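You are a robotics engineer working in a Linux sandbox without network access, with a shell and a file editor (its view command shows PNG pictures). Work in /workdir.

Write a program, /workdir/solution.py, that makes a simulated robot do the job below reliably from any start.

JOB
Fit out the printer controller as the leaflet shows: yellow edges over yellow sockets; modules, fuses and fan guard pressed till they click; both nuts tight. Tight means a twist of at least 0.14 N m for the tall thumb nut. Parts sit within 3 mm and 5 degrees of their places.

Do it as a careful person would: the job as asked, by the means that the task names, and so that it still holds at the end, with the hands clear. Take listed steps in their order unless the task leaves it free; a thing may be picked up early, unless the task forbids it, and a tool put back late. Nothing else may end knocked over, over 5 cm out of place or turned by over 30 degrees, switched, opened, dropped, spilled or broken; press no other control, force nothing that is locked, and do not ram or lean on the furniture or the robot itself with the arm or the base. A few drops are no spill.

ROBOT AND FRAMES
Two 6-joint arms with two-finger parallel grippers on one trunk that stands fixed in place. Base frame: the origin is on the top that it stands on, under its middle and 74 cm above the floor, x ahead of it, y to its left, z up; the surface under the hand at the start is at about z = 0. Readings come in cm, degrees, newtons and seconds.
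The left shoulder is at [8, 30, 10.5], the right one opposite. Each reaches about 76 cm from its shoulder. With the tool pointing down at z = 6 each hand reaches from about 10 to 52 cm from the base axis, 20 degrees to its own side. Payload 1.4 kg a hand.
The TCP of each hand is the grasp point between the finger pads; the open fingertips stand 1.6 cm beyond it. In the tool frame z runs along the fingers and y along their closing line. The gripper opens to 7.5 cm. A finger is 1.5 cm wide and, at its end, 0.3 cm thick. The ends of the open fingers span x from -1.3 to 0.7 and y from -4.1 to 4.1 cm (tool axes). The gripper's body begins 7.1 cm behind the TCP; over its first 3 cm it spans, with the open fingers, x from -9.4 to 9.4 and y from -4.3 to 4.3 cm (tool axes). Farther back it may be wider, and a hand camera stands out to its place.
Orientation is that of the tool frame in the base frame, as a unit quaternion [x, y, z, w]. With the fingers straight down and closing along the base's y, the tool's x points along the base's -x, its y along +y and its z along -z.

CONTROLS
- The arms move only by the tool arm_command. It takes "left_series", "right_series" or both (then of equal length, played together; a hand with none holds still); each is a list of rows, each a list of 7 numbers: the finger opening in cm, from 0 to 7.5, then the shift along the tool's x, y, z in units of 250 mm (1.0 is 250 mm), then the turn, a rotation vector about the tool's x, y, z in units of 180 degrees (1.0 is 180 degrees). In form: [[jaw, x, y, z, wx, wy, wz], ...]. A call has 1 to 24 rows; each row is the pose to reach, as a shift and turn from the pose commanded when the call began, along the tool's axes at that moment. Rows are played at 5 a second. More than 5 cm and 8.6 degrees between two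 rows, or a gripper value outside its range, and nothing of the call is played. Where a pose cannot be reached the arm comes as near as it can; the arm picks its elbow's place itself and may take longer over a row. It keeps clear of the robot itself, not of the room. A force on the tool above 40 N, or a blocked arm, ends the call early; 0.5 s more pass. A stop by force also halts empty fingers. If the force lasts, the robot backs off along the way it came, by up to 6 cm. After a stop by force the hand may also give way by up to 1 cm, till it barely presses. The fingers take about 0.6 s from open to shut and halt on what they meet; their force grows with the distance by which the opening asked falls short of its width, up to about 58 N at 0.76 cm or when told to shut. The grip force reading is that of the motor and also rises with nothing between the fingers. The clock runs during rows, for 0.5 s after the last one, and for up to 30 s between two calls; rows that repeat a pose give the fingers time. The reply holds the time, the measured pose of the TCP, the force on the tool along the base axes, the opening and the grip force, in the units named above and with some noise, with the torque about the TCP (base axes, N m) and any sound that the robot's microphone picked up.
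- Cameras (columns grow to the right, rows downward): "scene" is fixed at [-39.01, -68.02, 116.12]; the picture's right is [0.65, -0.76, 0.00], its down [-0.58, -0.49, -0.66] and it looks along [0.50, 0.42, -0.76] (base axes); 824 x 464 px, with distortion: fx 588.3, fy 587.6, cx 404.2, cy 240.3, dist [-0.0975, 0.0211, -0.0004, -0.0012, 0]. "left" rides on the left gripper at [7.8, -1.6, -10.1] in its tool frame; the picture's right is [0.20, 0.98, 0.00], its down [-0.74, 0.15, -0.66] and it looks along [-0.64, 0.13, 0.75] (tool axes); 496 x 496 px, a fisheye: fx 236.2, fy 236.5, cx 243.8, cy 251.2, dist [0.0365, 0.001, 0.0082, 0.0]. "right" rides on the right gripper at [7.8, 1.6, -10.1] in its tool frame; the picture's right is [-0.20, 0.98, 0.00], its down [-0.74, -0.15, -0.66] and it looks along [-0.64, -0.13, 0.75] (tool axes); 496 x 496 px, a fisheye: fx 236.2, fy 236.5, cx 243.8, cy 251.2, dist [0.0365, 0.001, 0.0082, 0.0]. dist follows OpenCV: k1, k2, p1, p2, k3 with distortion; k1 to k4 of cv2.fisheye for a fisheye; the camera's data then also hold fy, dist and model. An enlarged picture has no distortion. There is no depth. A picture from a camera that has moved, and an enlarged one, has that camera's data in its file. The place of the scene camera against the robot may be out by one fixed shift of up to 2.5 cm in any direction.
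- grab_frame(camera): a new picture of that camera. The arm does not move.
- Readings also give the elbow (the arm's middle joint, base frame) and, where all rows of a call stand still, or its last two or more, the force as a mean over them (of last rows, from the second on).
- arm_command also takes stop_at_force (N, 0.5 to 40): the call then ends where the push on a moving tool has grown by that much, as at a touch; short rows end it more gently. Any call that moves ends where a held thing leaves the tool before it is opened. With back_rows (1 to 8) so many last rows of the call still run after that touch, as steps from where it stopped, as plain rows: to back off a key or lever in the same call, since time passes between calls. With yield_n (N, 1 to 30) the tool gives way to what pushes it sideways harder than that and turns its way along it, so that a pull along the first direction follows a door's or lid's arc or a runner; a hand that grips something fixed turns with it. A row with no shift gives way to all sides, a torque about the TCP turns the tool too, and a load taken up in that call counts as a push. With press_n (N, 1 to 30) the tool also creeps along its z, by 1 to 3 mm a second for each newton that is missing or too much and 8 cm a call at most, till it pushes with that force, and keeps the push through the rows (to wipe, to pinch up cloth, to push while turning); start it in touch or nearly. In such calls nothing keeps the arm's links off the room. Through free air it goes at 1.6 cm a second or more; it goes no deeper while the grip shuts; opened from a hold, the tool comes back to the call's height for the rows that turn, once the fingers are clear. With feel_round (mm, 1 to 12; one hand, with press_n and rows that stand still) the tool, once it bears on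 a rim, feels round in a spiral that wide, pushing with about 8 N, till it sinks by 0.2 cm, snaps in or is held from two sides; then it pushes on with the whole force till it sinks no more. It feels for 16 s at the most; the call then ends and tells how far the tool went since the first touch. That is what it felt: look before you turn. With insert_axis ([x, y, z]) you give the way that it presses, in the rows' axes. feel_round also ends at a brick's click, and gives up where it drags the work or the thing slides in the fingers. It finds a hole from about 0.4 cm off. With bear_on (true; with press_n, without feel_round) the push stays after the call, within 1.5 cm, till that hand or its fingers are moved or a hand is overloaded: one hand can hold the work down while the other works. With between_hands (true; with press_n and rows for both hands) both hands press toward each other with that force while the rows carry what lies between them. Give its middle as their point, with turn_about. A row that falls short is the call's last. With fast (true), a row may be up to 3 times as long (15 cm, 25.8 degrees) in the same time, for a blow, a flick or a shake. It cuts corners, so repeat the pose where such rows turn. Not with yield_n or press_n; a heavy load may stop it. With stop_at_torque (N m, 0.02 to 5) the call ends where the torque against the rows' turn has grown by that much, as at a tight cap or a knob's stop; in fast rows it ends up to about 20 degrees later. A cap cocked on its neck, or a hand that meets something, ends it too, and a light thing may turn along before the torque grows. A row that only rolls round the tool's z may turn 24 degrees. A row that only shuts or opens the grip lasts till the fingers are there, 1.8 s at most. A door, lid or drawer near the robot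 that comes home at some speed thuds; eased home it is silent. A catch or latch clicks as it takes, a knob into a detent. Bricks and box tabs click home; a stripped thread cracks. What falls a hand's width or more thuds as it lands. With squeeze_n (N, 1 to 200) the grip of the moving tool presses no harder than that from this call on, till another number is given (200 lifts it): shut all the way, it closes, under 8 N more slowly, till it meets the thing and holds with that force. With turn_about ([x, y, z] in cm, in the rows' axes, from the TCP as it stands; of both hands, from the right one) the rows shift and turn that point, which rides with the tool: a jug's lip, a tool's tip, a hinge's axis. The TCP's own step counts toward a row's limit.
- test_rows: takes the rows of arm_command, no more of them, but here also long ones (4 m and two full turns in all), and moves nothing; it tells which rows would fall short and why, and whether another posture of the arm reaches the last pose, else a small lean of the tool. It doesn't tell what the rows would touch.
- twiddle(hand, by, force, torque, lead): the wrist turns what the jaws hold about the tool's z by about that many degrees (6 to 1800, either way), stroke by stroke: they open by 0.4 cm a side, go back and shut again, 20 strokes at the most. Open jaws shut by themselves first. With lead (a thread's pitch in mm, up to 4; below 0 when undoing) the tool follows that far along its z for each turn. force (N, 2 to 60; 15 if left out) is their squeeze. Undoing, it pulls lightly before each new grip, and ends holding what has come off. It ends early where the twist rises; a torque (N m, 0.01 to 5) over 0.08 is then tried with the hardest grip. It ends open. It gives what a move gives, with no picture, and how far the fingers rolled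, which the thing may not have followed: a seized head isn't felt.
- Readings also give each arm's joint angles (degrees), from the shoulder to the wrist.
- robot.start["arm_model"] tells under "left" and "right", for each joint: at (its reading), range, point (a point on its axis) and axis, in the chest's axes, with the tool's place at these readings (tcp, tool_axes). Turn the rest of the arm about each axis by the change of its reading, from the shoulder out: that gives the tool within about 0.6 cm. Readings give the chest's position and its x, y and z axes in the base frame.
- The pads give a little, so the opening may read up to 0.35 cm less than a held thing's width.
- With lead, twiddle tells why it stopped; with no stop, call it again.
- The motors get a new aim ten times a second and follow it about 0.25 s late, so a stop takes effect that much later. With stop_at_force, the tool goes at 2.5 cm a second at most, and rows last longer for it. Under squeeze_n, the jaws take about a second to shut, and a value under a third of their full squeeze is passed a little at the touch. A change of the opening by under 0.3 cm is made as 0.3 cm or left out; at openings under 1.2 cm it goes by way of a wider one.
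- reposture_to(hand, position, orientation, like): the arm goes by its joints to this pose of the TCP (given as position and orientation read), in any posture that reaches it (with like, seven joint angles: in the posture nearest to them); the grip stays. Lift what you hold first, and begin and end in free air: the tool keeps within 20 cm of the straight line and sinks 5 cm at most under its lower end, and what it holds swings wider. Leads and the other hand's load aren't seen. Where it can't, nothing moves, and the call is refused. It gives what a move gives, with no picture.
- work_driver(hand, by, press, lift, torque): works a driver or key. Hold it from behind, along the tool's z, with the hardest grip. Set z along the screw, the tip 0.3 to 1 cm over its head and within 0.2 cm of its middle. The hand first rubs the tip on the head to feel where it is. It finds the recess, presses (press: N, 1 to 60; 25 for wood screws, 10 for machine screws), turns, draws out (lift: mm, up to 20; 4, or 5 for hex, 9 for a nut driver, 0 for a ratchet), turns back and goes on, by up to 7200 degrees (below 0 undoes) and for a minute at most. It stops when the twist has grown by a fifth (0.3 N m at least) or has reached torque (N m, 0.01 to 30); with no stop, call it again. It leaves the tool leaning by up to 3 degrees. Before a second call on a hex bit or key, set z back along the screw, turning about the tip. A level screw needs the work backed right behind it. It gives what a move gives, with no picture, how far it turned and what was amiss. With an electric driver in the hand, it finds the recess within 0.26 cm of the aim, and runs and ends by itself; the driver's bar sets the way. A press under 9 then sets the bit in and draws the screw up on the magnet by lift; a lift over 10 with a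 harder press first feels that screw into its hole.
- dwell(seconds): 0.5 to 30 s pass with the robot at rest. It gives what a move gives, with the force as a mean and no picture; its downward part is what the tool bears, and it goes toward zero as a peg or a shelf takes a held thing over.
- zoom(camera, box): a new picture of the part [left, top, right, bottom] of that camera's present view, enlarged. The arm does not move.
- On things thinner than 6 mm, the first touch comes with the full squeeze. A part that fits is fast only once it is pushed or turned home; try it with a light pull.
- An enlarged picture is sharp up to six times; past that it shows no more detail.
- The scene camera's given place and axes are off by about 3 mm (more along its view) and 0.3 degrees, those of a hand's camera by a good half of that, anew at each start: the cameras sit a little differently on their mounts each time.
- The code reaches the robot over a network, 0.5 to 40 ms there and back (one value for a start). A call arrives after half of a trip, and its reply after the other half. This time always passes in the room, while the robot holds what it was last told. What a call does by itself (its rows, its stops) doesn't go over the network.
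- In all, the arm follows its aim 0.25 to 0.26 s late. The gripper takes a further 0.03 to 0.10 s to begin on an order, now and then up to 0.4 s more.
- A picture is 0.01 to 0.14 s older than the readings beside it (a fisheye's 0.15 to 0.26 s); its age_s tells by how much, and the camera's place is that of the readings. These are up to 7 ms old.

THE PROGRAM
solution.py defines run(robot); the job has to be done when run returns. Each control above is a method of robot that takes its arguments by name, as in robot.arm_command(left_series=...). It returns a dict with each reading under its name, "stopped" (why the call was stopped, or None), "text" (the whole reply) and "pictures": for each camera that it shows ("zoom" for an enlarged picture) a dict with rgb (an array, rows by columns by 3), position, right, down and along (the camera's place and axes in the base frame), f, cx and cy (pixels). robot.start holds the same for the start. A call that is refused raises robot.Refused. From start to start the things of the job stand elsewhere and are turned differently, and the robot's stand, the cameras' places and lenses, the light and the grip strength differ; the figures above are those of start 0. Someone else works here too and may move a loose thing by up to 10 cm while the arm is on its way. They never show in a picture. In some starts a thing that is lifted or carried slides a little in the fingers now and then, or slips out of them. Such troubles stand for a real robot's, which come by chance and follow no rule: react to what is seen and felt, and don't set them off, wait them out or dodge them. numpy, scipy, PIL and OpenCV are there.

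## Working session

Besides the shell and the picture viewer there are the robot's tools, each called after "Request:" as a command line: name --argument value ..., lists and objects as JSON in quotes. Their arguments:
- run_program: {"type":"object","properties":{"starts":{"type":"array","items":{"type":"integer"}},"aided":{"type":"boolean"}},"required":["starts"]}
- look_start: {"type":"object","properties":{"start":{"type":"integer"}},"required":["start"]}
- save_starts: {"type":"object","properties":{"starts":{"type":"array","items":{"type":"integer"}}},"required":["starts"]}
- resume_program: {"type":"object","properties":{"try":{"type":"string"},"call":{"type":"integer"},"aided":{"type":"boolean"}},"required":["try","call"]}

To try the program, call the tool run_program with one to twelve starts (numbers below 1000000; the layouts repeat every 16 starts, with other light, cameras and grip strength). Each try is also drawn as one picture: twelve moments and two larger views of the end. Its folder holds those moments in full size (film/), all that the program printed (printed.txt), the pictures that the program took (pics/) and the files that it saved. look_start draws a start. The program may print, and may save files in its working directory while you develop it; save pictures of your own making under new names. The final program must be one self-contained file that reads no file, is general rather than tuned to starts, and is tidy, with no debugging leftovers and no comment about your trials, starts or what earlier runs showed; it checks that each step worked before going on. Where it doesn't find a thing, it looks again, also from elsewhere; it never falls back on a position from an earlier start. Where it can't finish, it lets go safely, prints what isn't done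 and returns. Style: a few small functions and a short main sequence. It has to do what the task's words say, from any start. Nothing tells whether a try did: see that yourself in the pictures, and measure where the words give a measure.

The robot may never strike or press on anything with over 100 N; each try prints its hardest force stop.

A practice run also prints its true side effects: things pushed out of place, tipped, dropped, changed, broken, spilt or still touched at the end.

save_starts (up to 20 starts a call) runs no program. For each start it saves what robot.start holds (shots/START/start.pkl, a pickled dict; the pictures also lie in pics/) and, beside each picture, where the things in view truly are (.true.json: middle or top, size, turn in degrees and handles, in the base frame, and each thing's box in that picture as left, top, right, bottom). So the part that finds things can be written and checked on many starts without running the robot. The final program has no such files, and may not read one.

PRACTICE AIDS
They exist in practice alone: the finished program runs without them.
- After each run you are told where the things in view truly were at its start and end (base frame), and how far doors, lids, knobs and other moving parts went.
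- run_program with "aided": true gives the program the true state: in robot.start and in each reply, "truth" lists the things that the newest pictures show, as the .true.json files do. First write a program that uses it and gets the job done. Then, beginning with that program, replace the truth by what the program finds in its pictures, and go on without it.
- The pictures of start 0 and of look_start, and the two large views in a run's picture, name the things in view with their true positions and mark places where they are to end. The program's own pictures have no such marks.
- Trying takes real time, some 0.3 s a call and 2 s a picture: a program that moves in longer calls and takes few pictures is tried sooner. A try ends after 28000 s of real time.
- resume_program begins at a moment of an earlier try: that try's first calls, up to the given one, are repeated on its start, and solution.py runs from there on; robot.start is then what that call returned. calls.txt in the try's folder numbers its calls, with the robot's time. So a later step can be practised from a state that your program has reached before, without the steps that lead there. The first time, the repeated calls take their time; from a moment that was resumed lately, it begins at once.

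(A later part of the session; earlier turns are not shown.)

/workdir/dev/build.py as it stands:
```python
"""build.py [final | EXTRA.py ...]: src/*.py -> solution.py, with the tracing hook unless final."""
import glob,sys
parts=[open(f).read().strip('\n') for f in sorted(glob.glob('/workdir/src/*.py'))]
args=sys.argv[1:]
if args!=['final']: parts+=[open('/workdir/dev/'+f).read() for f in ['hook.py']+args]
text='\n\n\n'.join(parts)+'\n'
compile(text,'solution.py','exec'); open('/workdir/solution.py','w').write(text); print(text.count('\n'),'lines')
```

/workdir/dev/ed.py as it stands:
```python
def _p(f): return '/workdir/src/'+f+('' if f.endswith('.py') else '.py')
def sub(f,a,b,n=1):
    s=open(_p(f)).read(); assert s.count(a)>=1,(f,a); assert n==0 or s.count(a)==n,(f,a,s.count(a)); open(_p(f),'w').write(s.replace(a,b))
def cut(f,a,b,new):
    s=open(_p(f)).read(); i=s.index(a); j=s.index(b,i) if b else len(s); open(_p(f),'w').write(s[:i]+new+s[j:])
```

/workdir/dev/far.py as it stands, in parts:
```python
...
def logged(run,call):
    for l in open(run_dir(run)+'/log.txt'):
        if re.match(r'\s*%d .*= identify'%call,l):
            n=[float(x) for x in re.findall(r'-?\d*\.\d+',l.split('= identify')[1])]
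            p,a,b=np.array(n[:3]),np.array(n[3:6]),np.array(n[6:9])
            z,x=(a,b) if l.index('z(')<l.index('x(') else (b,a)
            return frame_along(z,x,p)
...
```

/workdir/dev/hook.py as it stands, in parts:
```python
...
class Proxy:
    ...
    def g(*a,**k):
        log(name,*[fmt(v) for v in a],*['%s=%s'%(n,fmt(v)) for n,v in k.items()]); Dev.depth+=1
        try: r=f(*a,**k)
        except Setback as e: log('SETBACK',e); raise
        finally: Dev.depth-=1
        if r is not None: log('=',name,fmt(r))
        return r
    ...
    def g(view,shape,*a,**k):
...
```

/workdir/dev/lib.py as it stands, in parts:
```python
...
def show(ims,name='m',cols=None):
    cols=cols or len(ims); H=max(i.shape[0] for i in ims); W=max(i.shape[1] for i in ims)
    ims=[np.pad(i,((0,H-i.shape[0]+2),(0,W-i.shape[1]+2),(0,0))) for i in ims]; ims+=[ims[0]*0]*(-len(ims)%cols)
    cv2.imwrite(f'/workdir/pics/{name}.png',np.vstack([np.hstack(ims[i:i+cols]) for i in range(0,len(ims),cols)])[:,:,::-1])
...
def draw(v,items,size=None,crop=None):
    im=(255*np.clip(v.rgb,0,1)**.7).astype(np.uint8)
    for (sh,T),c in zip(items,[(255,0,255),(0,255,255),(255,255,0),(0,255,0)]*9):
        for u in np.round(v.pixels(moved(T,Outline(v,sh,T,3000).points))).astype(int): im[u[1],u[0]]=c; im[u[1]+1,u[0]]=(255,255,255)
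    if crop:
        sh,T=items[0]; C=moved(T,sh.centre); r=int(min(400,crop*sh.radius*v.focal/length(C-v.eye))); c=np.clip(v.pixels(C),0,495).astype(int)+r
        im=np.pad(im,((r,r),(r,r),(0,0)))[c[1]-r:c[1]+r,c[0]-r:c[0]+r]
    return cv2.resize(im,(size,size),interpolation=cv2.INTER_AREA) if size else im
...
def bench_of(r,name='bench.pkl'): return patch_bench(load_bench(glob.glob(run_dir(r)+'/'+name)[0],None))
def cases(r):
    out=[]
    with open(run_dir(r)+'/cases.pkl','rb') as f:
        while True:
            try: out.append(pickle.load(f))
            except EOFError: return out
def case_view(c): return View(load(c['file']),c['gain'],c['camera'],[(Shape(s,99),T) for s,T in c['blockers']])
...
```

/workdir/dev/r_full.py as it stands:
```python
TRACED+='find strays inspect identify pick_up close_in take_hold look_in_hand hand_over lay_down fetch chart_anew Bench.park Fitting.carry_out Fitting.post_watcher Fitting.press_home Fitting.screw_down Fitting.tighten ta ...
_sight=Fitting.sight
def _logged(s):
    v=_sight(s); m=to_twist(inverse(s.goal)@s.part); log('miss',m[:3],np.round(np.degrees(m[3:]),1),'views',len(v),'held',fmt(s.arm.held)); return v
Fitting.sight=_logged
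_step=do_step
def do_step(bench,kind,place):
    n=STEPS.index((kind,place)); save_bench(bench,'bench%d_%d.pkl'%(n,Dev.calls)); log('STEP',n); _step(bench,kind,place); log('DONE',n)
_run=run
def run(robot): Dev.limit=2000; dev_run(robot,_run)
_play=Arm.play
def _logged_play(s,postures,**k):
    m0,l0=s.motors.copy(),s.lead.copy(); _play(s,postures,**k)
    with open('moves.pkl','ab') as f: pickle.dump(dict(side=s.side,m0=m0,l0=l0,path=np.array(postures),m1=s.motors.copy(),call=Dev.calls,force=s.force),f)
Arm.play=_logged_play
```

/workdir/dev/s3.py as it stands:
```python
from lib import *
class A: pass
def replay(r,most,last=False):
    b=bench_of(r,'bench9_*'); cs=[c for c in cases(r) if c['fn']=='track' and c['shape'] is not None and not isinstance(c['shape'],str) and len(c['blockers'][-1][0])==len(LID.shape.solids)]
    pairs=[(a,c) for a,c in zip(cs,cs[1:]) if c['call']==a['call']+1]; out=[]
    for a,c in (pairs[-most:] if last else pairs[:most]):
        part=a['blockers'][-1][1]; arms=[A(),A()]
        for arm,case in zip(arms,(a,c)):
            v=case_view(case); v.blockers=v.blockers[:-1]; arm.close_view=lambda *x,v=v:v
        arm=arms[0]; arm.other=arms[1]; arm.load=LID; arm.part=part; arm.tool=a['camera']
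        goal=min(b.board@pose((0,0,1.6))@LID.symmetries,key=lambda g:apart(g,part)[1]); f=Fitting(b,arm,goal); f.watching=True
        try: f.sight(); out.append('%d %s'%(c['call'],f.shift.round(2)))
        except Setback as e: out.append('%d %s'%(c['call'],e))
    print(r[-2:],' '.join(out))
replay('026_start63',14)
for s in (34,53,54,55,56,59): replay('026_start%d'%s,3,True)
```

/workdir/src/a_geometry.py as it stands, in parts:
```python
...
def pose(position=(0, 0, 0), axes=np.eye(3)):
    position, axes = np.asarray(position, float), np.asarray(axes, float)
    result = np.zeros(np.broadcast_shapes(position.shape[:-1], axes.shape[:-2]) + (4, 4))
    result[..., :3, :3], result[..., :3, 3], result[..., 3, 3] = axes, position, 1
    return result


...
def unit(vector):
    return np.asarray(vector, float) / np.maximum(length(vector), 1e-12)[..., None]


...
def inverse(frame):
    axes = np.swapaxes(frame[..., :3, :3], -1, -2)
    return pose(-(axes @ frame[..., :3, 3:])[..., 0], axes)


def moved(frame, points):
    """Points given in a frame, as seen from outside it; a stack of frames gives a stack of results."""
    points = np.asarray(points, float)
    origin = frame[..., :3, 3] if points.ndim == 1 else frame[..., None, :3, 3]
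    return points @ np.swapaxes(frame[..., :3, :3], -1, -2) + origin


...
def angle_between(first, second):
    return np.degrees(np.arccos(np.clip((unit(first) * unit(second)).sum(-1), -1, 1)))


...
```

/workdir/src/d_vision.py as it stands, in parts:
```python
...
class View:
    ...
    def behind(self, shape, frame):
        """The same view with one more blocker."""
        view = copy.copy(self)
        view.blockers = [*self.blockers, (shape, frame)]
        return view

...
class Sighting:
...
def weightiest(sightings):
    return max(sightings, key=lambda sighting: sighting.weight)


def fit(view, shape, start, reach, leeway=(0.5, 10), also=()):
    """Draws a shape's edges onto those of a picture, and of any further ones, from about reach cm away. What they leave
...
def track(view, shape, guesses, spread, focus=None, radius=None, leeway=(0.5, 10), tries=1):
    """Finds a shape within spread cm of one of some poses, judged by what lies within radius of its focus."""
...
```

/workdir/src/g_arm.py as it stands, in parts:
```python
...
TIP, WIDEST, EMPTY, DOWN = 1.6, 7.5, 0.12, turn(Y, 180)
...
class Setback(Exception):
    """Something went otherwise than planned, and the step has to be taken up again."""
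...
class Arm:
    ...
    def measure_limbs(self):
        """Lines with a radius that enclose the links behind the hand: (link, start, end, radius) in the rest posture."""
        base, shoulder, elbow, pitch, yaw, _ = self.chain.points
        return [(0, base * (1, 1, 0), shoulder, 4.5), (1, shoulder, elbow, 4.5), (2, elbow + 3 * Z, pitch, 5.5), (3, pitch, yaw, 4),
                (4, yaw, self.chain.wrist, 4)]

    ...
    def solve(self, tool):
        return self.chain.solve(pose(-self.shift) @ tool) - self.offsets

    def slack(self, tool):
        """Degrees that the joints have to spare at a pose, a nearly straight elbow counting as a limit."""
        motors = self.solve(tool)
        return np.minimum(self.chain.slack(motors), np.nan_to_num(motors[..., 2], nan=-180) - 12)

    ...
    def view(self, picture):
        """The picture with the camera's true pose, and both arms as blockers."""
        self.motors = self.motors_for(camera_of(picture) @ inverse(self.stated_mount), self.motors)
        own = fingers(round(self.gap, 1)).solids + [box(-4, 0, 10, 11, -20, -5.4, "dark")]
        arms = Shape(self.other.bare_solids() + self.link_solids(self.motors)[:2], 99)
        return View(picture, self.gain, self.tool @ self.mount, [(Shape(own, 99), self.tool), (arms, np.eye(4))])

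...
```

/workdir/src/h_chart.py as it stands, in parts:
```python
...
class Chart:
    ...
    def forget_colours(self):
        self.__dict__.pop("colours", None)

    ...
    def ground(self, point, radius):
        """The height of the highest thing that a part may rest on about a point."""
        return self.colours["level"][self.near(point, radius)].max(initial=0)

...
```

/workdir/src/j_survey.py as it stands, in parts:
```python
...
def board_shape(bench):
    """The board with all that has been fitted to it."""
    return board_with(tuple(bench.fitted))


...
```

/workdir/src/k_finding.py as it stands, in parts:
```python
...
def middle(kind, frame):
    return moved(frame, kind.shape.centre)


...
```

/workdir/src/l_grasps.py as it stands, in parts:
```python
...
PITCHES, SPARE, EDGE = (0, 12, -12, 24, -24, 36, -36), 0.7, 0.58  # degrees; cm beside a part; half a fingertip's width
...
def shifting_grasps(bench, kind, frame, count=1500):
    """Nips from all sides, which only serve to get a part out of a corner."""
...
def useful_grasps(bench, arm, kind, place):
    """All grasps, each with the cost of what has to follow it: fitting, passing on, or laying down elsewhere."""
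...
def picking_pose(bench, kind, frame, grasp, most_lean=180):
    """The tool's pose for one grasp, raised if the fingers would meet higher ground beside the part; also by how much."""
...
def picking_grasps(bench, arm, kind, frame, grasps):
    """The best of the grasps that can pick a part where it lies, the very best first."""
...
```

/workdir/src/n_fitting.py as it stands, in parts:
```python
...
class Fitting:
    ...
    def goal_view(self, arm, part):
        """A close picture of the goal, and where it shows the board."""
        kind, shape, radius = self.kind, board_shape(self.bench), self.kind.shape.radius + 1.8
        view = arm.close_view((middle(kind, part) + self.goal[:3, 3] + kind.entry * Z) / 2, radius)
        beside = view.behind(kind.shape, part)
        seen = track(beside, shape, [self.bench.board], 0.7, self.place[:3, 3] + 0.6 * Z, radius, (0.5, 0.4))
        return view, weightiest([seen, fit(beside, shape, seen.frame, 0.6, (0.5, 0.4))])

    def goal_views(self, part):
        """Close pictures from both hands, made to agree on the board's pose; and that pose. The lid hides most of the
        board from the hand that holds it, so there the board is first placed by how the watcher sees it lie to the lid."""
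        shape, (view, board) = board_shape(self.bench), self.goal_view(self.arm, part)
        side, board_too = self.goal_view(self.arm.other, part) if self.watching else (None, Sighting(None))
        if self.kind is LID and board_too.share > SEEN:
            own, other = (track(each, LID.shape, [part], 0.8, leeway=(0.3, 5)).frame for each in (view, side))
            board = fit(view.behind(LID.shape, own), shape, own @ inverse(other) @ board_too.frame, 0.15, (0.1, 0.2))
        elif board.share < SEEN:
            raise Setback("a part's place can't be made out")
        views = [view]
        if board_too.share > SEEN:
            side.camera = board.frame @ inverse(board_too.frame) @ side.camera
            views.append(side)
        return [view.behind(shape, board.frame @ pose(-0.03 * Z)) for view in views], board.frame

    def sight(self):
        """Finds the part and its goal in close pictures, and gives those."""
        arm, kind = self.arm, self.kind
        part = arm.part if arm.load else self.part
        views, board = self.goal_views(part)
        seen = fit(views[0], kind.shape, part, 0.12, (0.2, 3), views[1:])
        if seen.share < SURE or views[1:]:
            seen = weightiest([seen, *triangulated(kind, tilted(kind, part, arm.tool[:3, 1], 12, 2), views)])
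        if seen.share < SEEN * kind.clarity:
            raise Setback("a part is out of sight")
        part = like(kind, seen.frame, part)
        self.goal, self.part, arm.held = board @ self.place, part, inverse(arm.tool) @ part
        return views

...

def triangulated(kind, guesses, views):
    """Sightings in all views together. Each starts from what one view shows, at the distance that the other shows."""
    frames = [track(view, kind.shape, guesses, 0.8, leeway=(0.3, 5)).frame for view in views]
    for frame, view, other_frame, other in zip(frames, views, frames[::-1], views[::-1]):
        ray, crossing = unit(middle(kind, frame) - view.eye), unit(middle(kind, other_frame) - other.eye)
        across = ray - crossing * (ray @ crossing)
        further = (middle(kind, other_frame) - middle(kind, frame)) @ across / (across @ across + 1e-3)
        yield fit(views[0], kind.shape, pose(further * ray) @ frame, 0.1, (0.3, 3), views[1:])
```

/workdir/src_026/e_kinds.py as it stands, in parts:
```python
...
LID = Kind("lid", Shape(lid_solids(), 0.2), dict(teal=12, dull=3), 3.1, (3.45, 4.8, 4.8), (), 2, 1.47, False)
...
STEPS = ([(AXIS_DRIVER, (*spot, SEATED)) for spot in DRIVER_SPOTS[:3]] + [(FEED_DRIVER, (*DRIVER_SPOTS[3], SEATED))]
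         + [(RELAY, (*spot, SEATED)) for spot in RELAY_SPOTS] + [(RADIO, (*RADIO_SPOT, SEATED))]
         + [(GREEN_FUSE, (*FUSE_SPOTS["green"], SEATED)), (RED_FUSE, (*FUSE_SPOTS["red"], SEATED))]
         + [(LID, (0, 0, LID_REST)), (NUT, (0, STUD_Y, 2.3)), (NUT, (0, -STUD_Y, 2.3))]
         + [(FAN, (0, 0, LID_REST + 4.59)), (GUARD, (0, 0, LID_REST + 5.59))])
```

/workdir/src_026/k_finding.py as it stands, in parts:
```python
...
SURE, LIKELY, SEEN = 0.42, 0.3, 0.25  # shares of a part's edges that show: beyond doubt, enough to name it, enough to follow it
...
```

```bash
cd /workdir/dev; export OMP_NUM_THREADS=1 OPENBLAS_NUM_THREADS=1; python - <<'EOF'
from ed import *
cut('n_fitting','    def goal_views(','    def sight(','''    def goal_views(self, part):
        """Close pictures from both hands, made to agree on the board's pose; and that pose. The lid hides most of the
        board from the hand that holds it, so there they are made to agree on the lid, and place the board together."""
        shape, (view, board) = board_shape(self.bench), self.goal_view(self.arm, part)
        side, board_too = self.goal_view(self.arm.other, part) if self.watching else (None, Sighting(None))
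        views = [view, side] if board_too.share > SEEN else [view]
        if views[1:] and self.kind is LID:
            lid, lid_too = (track(each, LID.shape, [part], 0.8, leeway=(0.3, 5)).frame for each in views)
            side.camera = lid @ inverse(lid_too) @ side.camera
            start = lid @ inverse(lid_too) @ board_too.frame
            board = fit(side.behind(LID.shape, lid), shape, start, 0.3, (0.3, 1), [view.behind(LID.shape, lid)])
        elif board.share < SEEN:
            raise Setback("a part's place can't be made out")
        elif views[1:]:
            side.camera = board.frame @ inverse(board_too.frame) @ side.camera
        return [each.behind(shape, board.frame @ pose(-0.03 * Z)) for each in views], board.frame

''')
EOF
sed -i 's/replay(.026_start%d.%s,3,True)/replay("026_start%d"%s,5,True)/' s3.py; python s3.py;  cd ..; for r in 34 53 54 55 56 59; do dev/lg 026_start$r 0 2000 'miss|STEP 10' 40 | grep -B5 "STEP 10" | head -5 | sed 's/\] .*/]/' | tr '\n' ' '; echo; done
```

```text
63 902 [-0.4  -0.07  3.1 ] 907 [-0.49 -0.4   1.46] 912 [ 0.3  -0.22  1.46] 917 [-0.04 -0.29  1.65] 920 [-0.15 -0.4   1.44] 924 [-0.26 -0.03  0.79] 927 [-0.27  0.04  2.08] 932 [-0.16 -0.19  1.59] 937 [ 0.02 -0.53  1.58] 942 [ 0.05 -0.77  1.71] 947 [-0.04 -0.02  1.7 ] 951 [-0.04 -0.43  1.59] 956 [ 0.03 -0.07  1.85] 960 [-0.03 -0.54  1.74]
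34 881 [0.1  0.09 1.87] 886 [-0.    0.01  1.66] 889 [0.   0.11 0.05] 892 [ 0.01  0.1  -0.1 ] 896 [-0.02  0.1  -0.06]
53 824 [-0.07  0.01  3.11] 827 [0.04 0.02 1.9 ] 830 [ 0.02  0.03 -0.08] 833 [ 0.03  0.04 -0.08] 837 [ 0.    0.11 -0.13]
54 841 [0.04 0.13 1.58] 846 [-0.07  0.01  1.39] 849 [ 0.02  0.03 -0.05] 852 [ 0.09 -0.02  0.25] 856 [ 0.03  0.04 -0.06]
55 691 [ 0.03 -0.02  2.93] 696 [-0.    0.02  1.59] 699 [-0.02 -0.2  -0.29] 702 [ 0.11 -0.05  0.03] 706 [ 0.07 -0.   -0.01]
56 733 [-0.16 -0.34  1.56] 737 [ 0.06 -0.07  1.86] 740 [-0.04  0.07 -0.08] 743 [-0.1   0.1  -0.02] 747 [-0.05  0.07 -0.08]
59 799 [-0.13 -0.12  1.64] 804 [-0.1  -0.09  1.73] 807 [-0.02  0.06 -0.1 ] 810 [-0.03  0.05 -0.07] 814 [-0.02  0.05 -0.08]
881 miss [.13 .09 1.86] 886 miss [.04 .01 1.63] 889 miss [.01 .06 .07] 892 miss [.02 .04 -.05] 896 miss [0. .05 -.05] 
824 miss [-.1 0. 3.02] 827 miss [.01 -.01 1.8] 830 miss [-.01 -.03 -.03] 833 miss [.01 -.01 -.04] 837 miss [.01 .02 -.1] 
841 miss [.09 .15 1.67] 846 miss [-.03 .03 1.47] 849 miss [.07 .02 .03] 852 miss [-.1 .06 .11] 856 miss [-.04 .07 -.11] 
691 miss [.05 -.07 3.] 696 miss [.01 -0. 1.65] 699 miss [.07 .11 -.1] 702 miss [.04 .11 -.1] 706 miss [.09 .11 -.11] 
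733 miss [-.24 -.3 1.63] 737 miss [.06 -.05 1.87] 740 miss [-.05 .05 -.04] 743 miss [-.04 .01 -.07] 747 miss [-.01 .03 -.07] 
799 miss [-.23 -.12 1.77] 804 miss [-.2 -.08 1.86] 807 miss [-.14 .03 .1] 810 miss [-.01 .01 -.04] 814 miss [.03 -.01 -.11] 
```

```bash
cd /workdir/dev; export OMP_NUM_THREADS=1 OPENBLAS_NUM_THREADS=1; python - <<'EOF'
from ed import *
sub('n_fitting','''            start = lid @ inverse(lid_too) @ board_too.frame
            board = fit(side.behind(LID.shape, lid), shape, start, 0.3, (0.3, 1), [view.behind(LID.shape, lid)])
''','''            board = weightiest(fit(side.behind(LID.shape, lid), shape, start, 0.4, (0.4, 1), [view.behind(LID.shape, lid)])
                               for start in (board.frame, lid @ inverse(lid_too) @ board_too.frame))
''')
EOF
python s3.py
```

```text
63 902 [-0.4  -0.07  3.1 ] 907 [-0.49 -0.4   1.46] 912 [ 0.3  -0.22  1.46] 917 [-0.04 -0.29  1.65] 920 [-0.15 -0.4   1.44] 924 [-0.26 -0.03  0.79] 927 [-0.27  0.04  2.08] 932 [-0.16 -0.19  1.59] 937 [ 0.02 -0.53  1.58] 942 [ 0.05 -0.77  1.71] 947 [-0.04 -0.02  1.7 ] 951 [-0.04 -0.43  1.59] 956 [ 0.03 -0.07  1.85] 960 [-0.03 -0.54  1.74]
34 881 [0.1  0.09 1.86] 886 [-0.    0.01  1.66] 889 [0.   0.11 0.05] 892 [ 0.01  0.1  -0.1 ] 896 [-0.02  0.1  -0.06]
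53 824 [-0.07  0.01  3.11] 827 [0.04 0.02 1.9 ] 830 [ 0.02  0.02 -0.08] 833 [ 0.03  0.04 -0.08] 837 [ 0.    0.11 -0.13]
54 841 [0.04 0.13 1.58] 846 [-0.07  0.01  1.39] 849 [ 0.02  0.03 -0.05] 852 [ 0.09 -0.02  0.25] 856 [ 0.03  0.04 -0.06]
55 691 [ 0.03 -0.02  2.93] 696 [-0.    0.02  1.59] 699 [-0.01 -0.18 -0.34] 702 [ 0.1  -0.05  0.03] 706 [ 0.07 -0.   -0.  ]
56 733 [-0.15 -0.34  1.56] 737 [ 0.06 -0.07  1.86] 740 [-0.04  0.07 -0.08] 743 [-0.1   0.1  -0.02] 747 [-0.05  0.07 -0.08]
59 799 [-0.13 -0.12  1.64] 804 [-0.1  -0.09  1.72] 807 [-0.01  0.07 -0.13] 810 [-0.03  0.04 -0.07] 814 [-0.02  0.05 -0.08]
```

```bash
cd /workdir/dev; export OMP_NUM_THREADS=1 OPENBLAS_NUM_THREADS=1; cat > s4.py <<'EOF'
from lib import *
ims=[]
for r,call in (('026_start55',699),('026_start54',852),('026_start55',702)):
    b=bench_of(r,'bench9_*'); sh=board_shape(b); cs=[c for c in cases(r) if c['fn']=='track' and not isinstance(c['shape'],str) and c['call'] in (call-1,call)]
    for c in cs:
        part=c['blockers'][-1][1] if c is cs[0] else part; v=case_view(c); v.blockers=v.blockers[:-1]
        s=track(v,LID.shape,[part],.8,leeway=(.3,5)); print(call,'%.2f %d'%(s.share,s.count),(inverse(c['frame'])@s.frame)[:3,3],'board %.2f %d'%(c['share'],c['count']))
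        ims.append(draw(v,[(LID.shape,s.frame)]))
show(ims,cols=3)
EOF
python s4.py
```

```text
699 0.70 1388 [-0.09 -0.1   1.6 ] board 0.49 198
699 0.56 1576 [0.06 0.2  1.34] board 0.58 747
852 0.47 1316 [ 0.06 -0.15  1.54] board 0.38 369
852 0.74 1462 [-0.08  0.02  1.84] board 0.57 801
702 0.72 1388 [-0.03 -0.12  1.63] board 0.43 292
702 0.77 1592 [-0.09  0.06  1.68] board 0.60 706
```

View /workdir/pics/m.png

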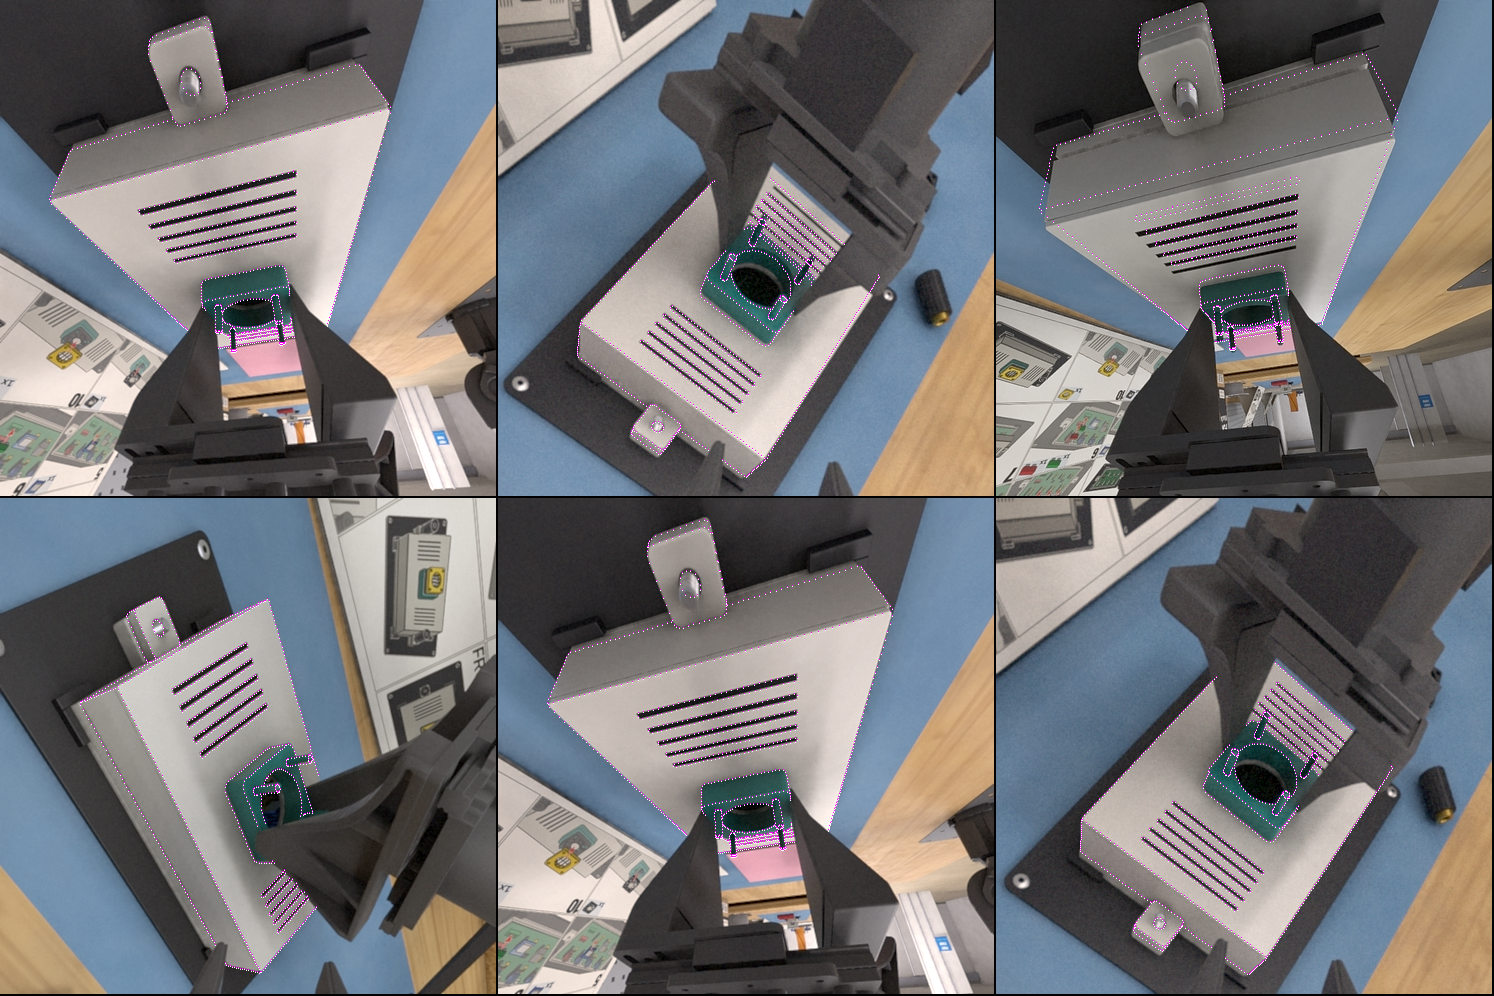

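```bash
cd /workdir/dev; export OMP_NUM_THREADS=1 OPENBLAS_NUM_THREADS=1; python - <<'EOF'
from ed import *
sub('n_fitting','(track(each, LID.shape, [part], 0.8, leeway=(0.3, 5)).frame for each in views)','(lid_in(each, part) for each in views)')
sub('n_fitting','''def triangulated(''','''def lid_in(view, guess):
    """The lid's pose in a picture. It is fitted from several starts, as one slot can be taken for the next."""
    rough = track(view, LID.shape, [guess], 0.8, leeway=(0.3, 5)).frame
    starts = [guess, *rough @ pose(np.outer((0, -0.5, 0.5), Y))]
    return weightiest(fit(view, LID.shape, start, 0.3, (0.5, 5)) for start in starts).frame


def triangulated(''')
EOF
python s3.py
```

```text
63 902 [-0.4  -0.07  3.1 ] 907 [-0.49 -0.4   1.46] 912 [ 0.3  -0.22  1.46] 917 [-0.04 -0.3   1.64] 920 [-0.15 -0.4   1.44] 924 [-0.26 -0.03  0.79] 927 [-0.27  0.04  2.08] 932 [-0.16 -0.19  1.59] 937 [ 0.02 -0.53  1.58] 942 [ 0.05 -0.77  1.71] 947 [-0.04 -0.02  1.7 ] 951 [-0.04 -0.43  1.59] 956 [ 0.03 -0.07  1.85] 960 [-0.03 -0.54  1.74]
34 881 [0.1  0.09 1.86] 886 [-0.    0.01  1.66] 889 [0.   0.11 0.05] 892 [ 0.01  0.1  -0.1 ] 896 [-0.02  0.1  -0.06]
53 824 [-0.07  0.01  3.11] 827 [0.04 0.02 1.9 ] 830 [ 0.02  0.02 -0.08] 833 [ 0.03  0.04 -0.08] 837 [ 0.    0.11 -0.13]
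54 841 [0.04 0.13 1.58] 846 [-0.07  0.01  1.39] 849 [ 0.02  0.03 -0.05] 852 [ 0.02 -0.02  0.17] 856 [ 0.03  0.04 -0.06]
55 691 [ 0.03 -0.02  2.93] 696 [-0.    0.02  1.59] 699 [-0.02 -0.17 -0.34] 702 [ 0.09 -0.03  0.03] 706 [ 0.07 -0.   -0.  ]
56 733 [-0.15 -0.34  1.56] 737 [ 0.06 -0.07  1.86] 740 [-0.04  0.07 -0.08] 743 [-0.16  0.11  0.03] 747 [-0.05  0.07 -0.08]
59 799 [-0.13 -0.12  1.64] 804 [-0.09 -0.09  1.72] 807 [-0.01  0.06 -0.12] 810 [-0.02  0.04 -0.07] 814 [-0.01  0.05 -0.08]
```

```bash
cd /workdir/dev; export OMP_NUM_THREADS=1 OPENBLAS_NUM_THREADS=1; python - <<'EOF'
from ed import *
sub('n_fitting','''    starts = [guess, *rough @ pose(np.outer((0, -0.5, 0.5), Y))]
    return weightiest(fit(view, LID.shape, start, 0.3, (0.5, 5)) for start in starts).frame
''','''    shifts = [step * way for step in (-0.5, 0.5) for way in (rough[:3, 1], unit(middle(LID, rough) - view.eye))]
    return weightiest(fit(view, LID.shape, start, 0.2, (0.5, 5)) for start in (guess, rough, *pose(np.array(shifts)) @ rough)).frame
''')
EOF
python s3.py; cat > s5.py <<'EOF'
from far import *
CASES=[('026_start60','bench7_*',698,7),('026_start60','bench7_*',738,7),('026_start58','bench8_*',646,8),('026_start49','bench2_*',418,2),('026_start34','bench2_*',196,2),('026_start34','bench2_*',227,2),('026_start53','bench0_*',None,0)]+CASES
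for run,bn,call,step in CASES:
    if call is None: continue
    b=bench_of(run,bn); b.chart.forget_colours(); [setattr(a,'limbs',a.measure_limbs()) for a in b.arms]; kind,place=STEPS[step]; F=logged(run,call); c=middle(kind,F)
    print(run,kind.name,c,'ground',b.chart.ground(c,1.5).round(2))
    for arm in b.arms:
        t=time.time(); u=useful_grasps(b,arm,kind,place); t1=time.time()-t; g=picking_grasps(b,arm,kind,F,u+shifting_grasps(b,kind,F)); 
        for k in range(min(2,len(g.costs))):
            T,rise=picking_pose(b,kind,F,g[[k]]); q=arm.solve(T); P=moved(inverse(T)@F,kind.shape.points)
            print('  ',arm.side[0],'%d %.1fs %.1fs'%(len(g.costs),t1,time.time()-t),'cost %.1f w %.2f steep %.0f tip z %.2f rise %.2f bite %.2f slack %.0f'%(g.costs[k],g.widths[k],angle_between(T[:3,2],-Z),moved(T,TIP*Z)[2],rise,np.minimum(TIP-P[:,2],EDGE-abs(P[:,0])).max(),arm.slack(T)),'closing',(T[:3,1]).round(2),'cam',(T@arm.mount)[:3,3].round()-c.round())
EOF
python s5.py
```

```text
63 902 [-0.4  -0.07  3.1 ] 907 [-0.49 -0.4   1.46] 912 [ 0.3  -0.22  1.46] 917 [-0.04 -0.3   1.64] 920 [-0.14 -0.4   1.44] 924 [-0.26 -0.03  0.79] 927 [-0.27  0.04  2.08] 932 [-0.16 -0.19  1.59] 937 [ 0.02 -0.53  1.58] 942 [ 0.05 -0.77  1.71] 947 [-0.04 -0.02  1.7 ] 951 [-0.04 -0.43  1.59] 956 [ 0.03 -0.07  1.85] 960 [-0.03 -0.54  1.74]
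34 881 [0.1  0.08 1.87] 886 [-0.    0.01  1.66] 889 [0.   0.11 0.05] 892 [ 0.01  0.1  -0.1 ] 896 [-0.02  0.1  -0.06]
53 824 [-0.07  0.01  3.11] 827 [0.04 0.02 1.9 ] 830 [ 0.02  0.02 -0.08] 833 [ 0.03  0.04 -0.08] 837 [ 0.    0.11 -0.13]
54 841 [0.04 0.13 1.59] 846 [-0.07  0.01  1.39] 849 [ 0.02  0.03 -0.05] 852 [ 0.02 -0.02  0.17] 856 [ 0.03  0.04 -0.06]
55 691 [ 0.03 -0.02  2.93] 696 [-0.    0.02  1.59] 699 [-0.02 -0.17 -0.34] 702 [ 0.11 -0.05  0.03] 706 [ 0.07 -0.01 -0.  ]
56 733 [-0.15 -0.34  1.55] 737 [ 0.06 -0.07  1.86] 740 [-0.04  0.07 -0.08] 743 [-0.08  0.09 -0.04] 747 [-0.05  0.07 -0.08]
59 799 [-0.14 -0.12  1.64] 804 [-0.09 -0.09  1.72] 807 [-0.01  0.07 -0.12] 810 [-0.03  0.04 -0.07] 814 [-0.02  0.05 -0.08]
026_start60 green fuse [31.76 32.49  0.94] ground 0.6
   l 1 1.0s 1.3s cost 7.6 w 1.90 steep 10 tip z 0.89 rise 0.00 bite 0.55 slack 32 closing [-0.86  0.51  0.  ] cam [-2. -5. 13.]
026_start60 green fuse [30.89 32.68  0.51] ground 0.6
   l 92 1.0s 1.4s cost 39.0 w 1.90 steep 2 tip z 0.77 rise 0.36 bite 0.15 slack 37 closing [-0.72  0.69  0.  ] cam [-4. -7. 12.]
   l 92 1.0s 1.4s cost 45.6 w 1.90 steep 10 tip z 0.85 rise 0.43 bite 0.09 slack 44 closing [-0.72  0.69  0.  ] cam [-6. -9. 10.]
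026_start58 red fuse [60.21 27.03  0.15] ground 0.0
   l 2 0.9s 1.0s cost 54.6 w 2.23 steep 28 tip z 0.18 rise 0.00 bite 0.37 slack 10 closing [-0.9  -0.44 -0.  ] cam [ 2. -1. 14.]
   l 2 0.9s 1.0s cost 58.7 w 2.27 steep 35 tip z 0.24 rise 0.00 bite 0.29 slack 16 closing [-0.92 -0.38  0.  ] cam [ 1.  1. 14.]
026_start49 axis driver [ 39.17 -18.2    2.18] ground 2.63
   l 1 0.9s 1.0s cost 17.5 w 2.03 steep 39 tip z 2.49 rise 0.45 bite 0.55 slack 42 closing [ 0.37  0.93 -0.  ] cam [-13.   3.   5.]
   r 9 0.2s 0.6s cost 35.9 w 2.03 steep 9 tip z 2.63 rise 0.87 bite 0.34 slack 18 closing [0.37 0.93 0.  ] cam [-5.  4. 13.]
   r 9 0.2s 0.6s cost 36.3 w 2.03 steep 27 tip z 2.66 rise 0.72 bite 0.39 slack 52 closing [ 0.37  0.93 -0.  ] cam [-11.   6.   7.]
026_start34 axis driver [41.3   5.55  1.2 ] ground 1.62
   l 3 0.9s 1.0s cost 22.6 w 2.03 steep 2 tip z 1.79 rise 1.00 bite 0.26 slack 20 closing [ 0.99 -0.15  0.  ] cam [ 0.  6. 13.]
   l 3 0.9s 1.0s cost 28.2 w 2.03 steep 10 tip z 1.87 rise 1.00 bite 0.22 slack 29 closing [ 0.99 -0.15 -0.  ] cam [ 0.  9. 11.]
   r 2 0.9s 1.0s cost 31.3 w 2.03 steep 14 tip z 1.91 rise 1.00 bite 0.21 slack 22 closing [-0.99  0.15  0.  ] cam [ -3. -11.  10.]
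   r 2 0.9s 1.0s cost 38.8 w 2.03 steep 26 tip z 2.03 rise 1.00 bite 0.17 slack 42 closing [-0.99  0.15 -0.  ] cam [ -3. -12.   8.]
026_start34 axis driver [41.4   5.76  1.38] ground 1.62
   l 3 0.8s 1.0s cost 10.8 w 1.51 steep 2 tip z 1.79 rise 0.88 bite 0.55 slack 23 closing [1. 0. 0.] cam [-1.  7. 12.]
   l 3 0.8s 1.0s cost 11.6 w 1.51 steep 14 tip z 1.91 rise 0.98 bite 0.56 slack 34 closing [1. 0. 0.] cam [-1.  9. 10.]
   r 1 0.9s 1.0s cost 15.0 w 1.51 steep 22 tip z 1.98 rise 1.03 bite 0.53 slack 30 closing [-1. -0. -0.] cam [ -1. -12.   9.]
025_start18 feed driver [58.54 19.1   0.78] ground 0.0
   l 1 1.0s 1.1s cost 40.5 w 2.40 steep 43 tip z 0.77 rise 0.00 bite 0.58 slack 43 closing [0.95 0.32 0.  ] cam [-6. 13.  3.]
025_start22 relay [59.48 56.38  0.91] ground 0.0
   l 1 0.4s 0.4s cost 40.9 w 2.43 steep 39 tip z 0.88 rise 0.00 bite 0.58 slack 9 closing [-0.56 -0.83 -0.  ] cam [ 0.  3. 14.]
025_start26 red fuse [59.87 26.76  0.15] ground 0.0
   l 2 0.9s 1.1s cost 54.1 w 2.20 steep 27 tip z 0.16 rise 0.00 bite 0.34 slack 6 closing [-0.87 -0.5   0.  ] cam [ 2. -1. 14.]
   l 2 0.9s 1.1s cost 54.2 w 2.23 steep 35 tip z 0.22 rise 0.00 bite 0.40 slack 9 closing [-0.89 -0.45  0.  ] cam [ 2.  0. 14.]
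025_start31 thumb nut [ 13.81 -25.23   1.02] ground 0.0
   l 2 0.8s 0.9s cost 51.0 w 2.20 steep 43 tip z 1.02 rise 0.00 bite 0.58 slack 53 closing [ 0.82 -0.58  0.  ] cam [ 7. 12.  3.]
   l 2 0.8s 0.9s cost 58.9 w 2.14 steep 43 tip z 1.02 rise 0.00 bite 0.58 slack 47 closing [ 0.76 -0.65  0.  ] cam [ 8. 12.  3.]
```

```bash
cd /workdir; python dev/build.py r_full.py; sed -n '/^def pick_up/,/^def meeting/p' src/m_handling.py
```

```text
2337 lines
def pick_up(bench, kind, options):
    """Finds a part and lifts it with the arm and grasp that serve best. That grasp then counts as a little worse, and
    as missed till the part is off the ground."""
    arm, frame = find(bench, kind)
    choices = [(each, picking_grasps(bench, each, kind, frame, options[each] + shifting_grasps(bench, kind, frame))) for each in bench.arms]
    arm, grasps = min(choices, key=lambda choice: choice[1].costs.min(initial=np.inf) - 0.5 * (choice[0] is arm))
    if not len(grasps.costs):
        raise Setback("a part lies out of reach")
    grasp = grasps[:1]
    options[arm] = options[arm].plus(3.0 * (apart(options[arm].frames, grasp.frames[0])[1] < 15))
    lean = angle_between(picking_poses(kind, frame, grasp)[0][0, :3, 2], -Z)

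    def aim(seen):
        return picking_pose(bench, kind, seen, grasp, max(lean, 30))[0]

    def locate(view, guess):
        return grounded(bench, kind, view.eye, follow(view, kind, tilted(kind, guess, Z, 12, 1), 1.5, True))

    bench.misses.append(aim(frame))
    bench.make_room(arm, aim(frame))
    arm.opening = min(grasp.widths[0] + 2 * SPARE, WIDEST)
    bench.travel(arm, aim(frame) @ pose(-3 * Z))
    take_hold(arm, kind, frame, grasp.widths[0], aim, locate)
    bench.chart.clear(middle(kind, arm.part), kind.shape.radius + 1.2)
    bench.forget(middle(kind, arm.part))
    arm.back_off(3.5)
    bench.misses.pop()
    return arm


def meeting_places(bench, giver, takes, count=8000):
```

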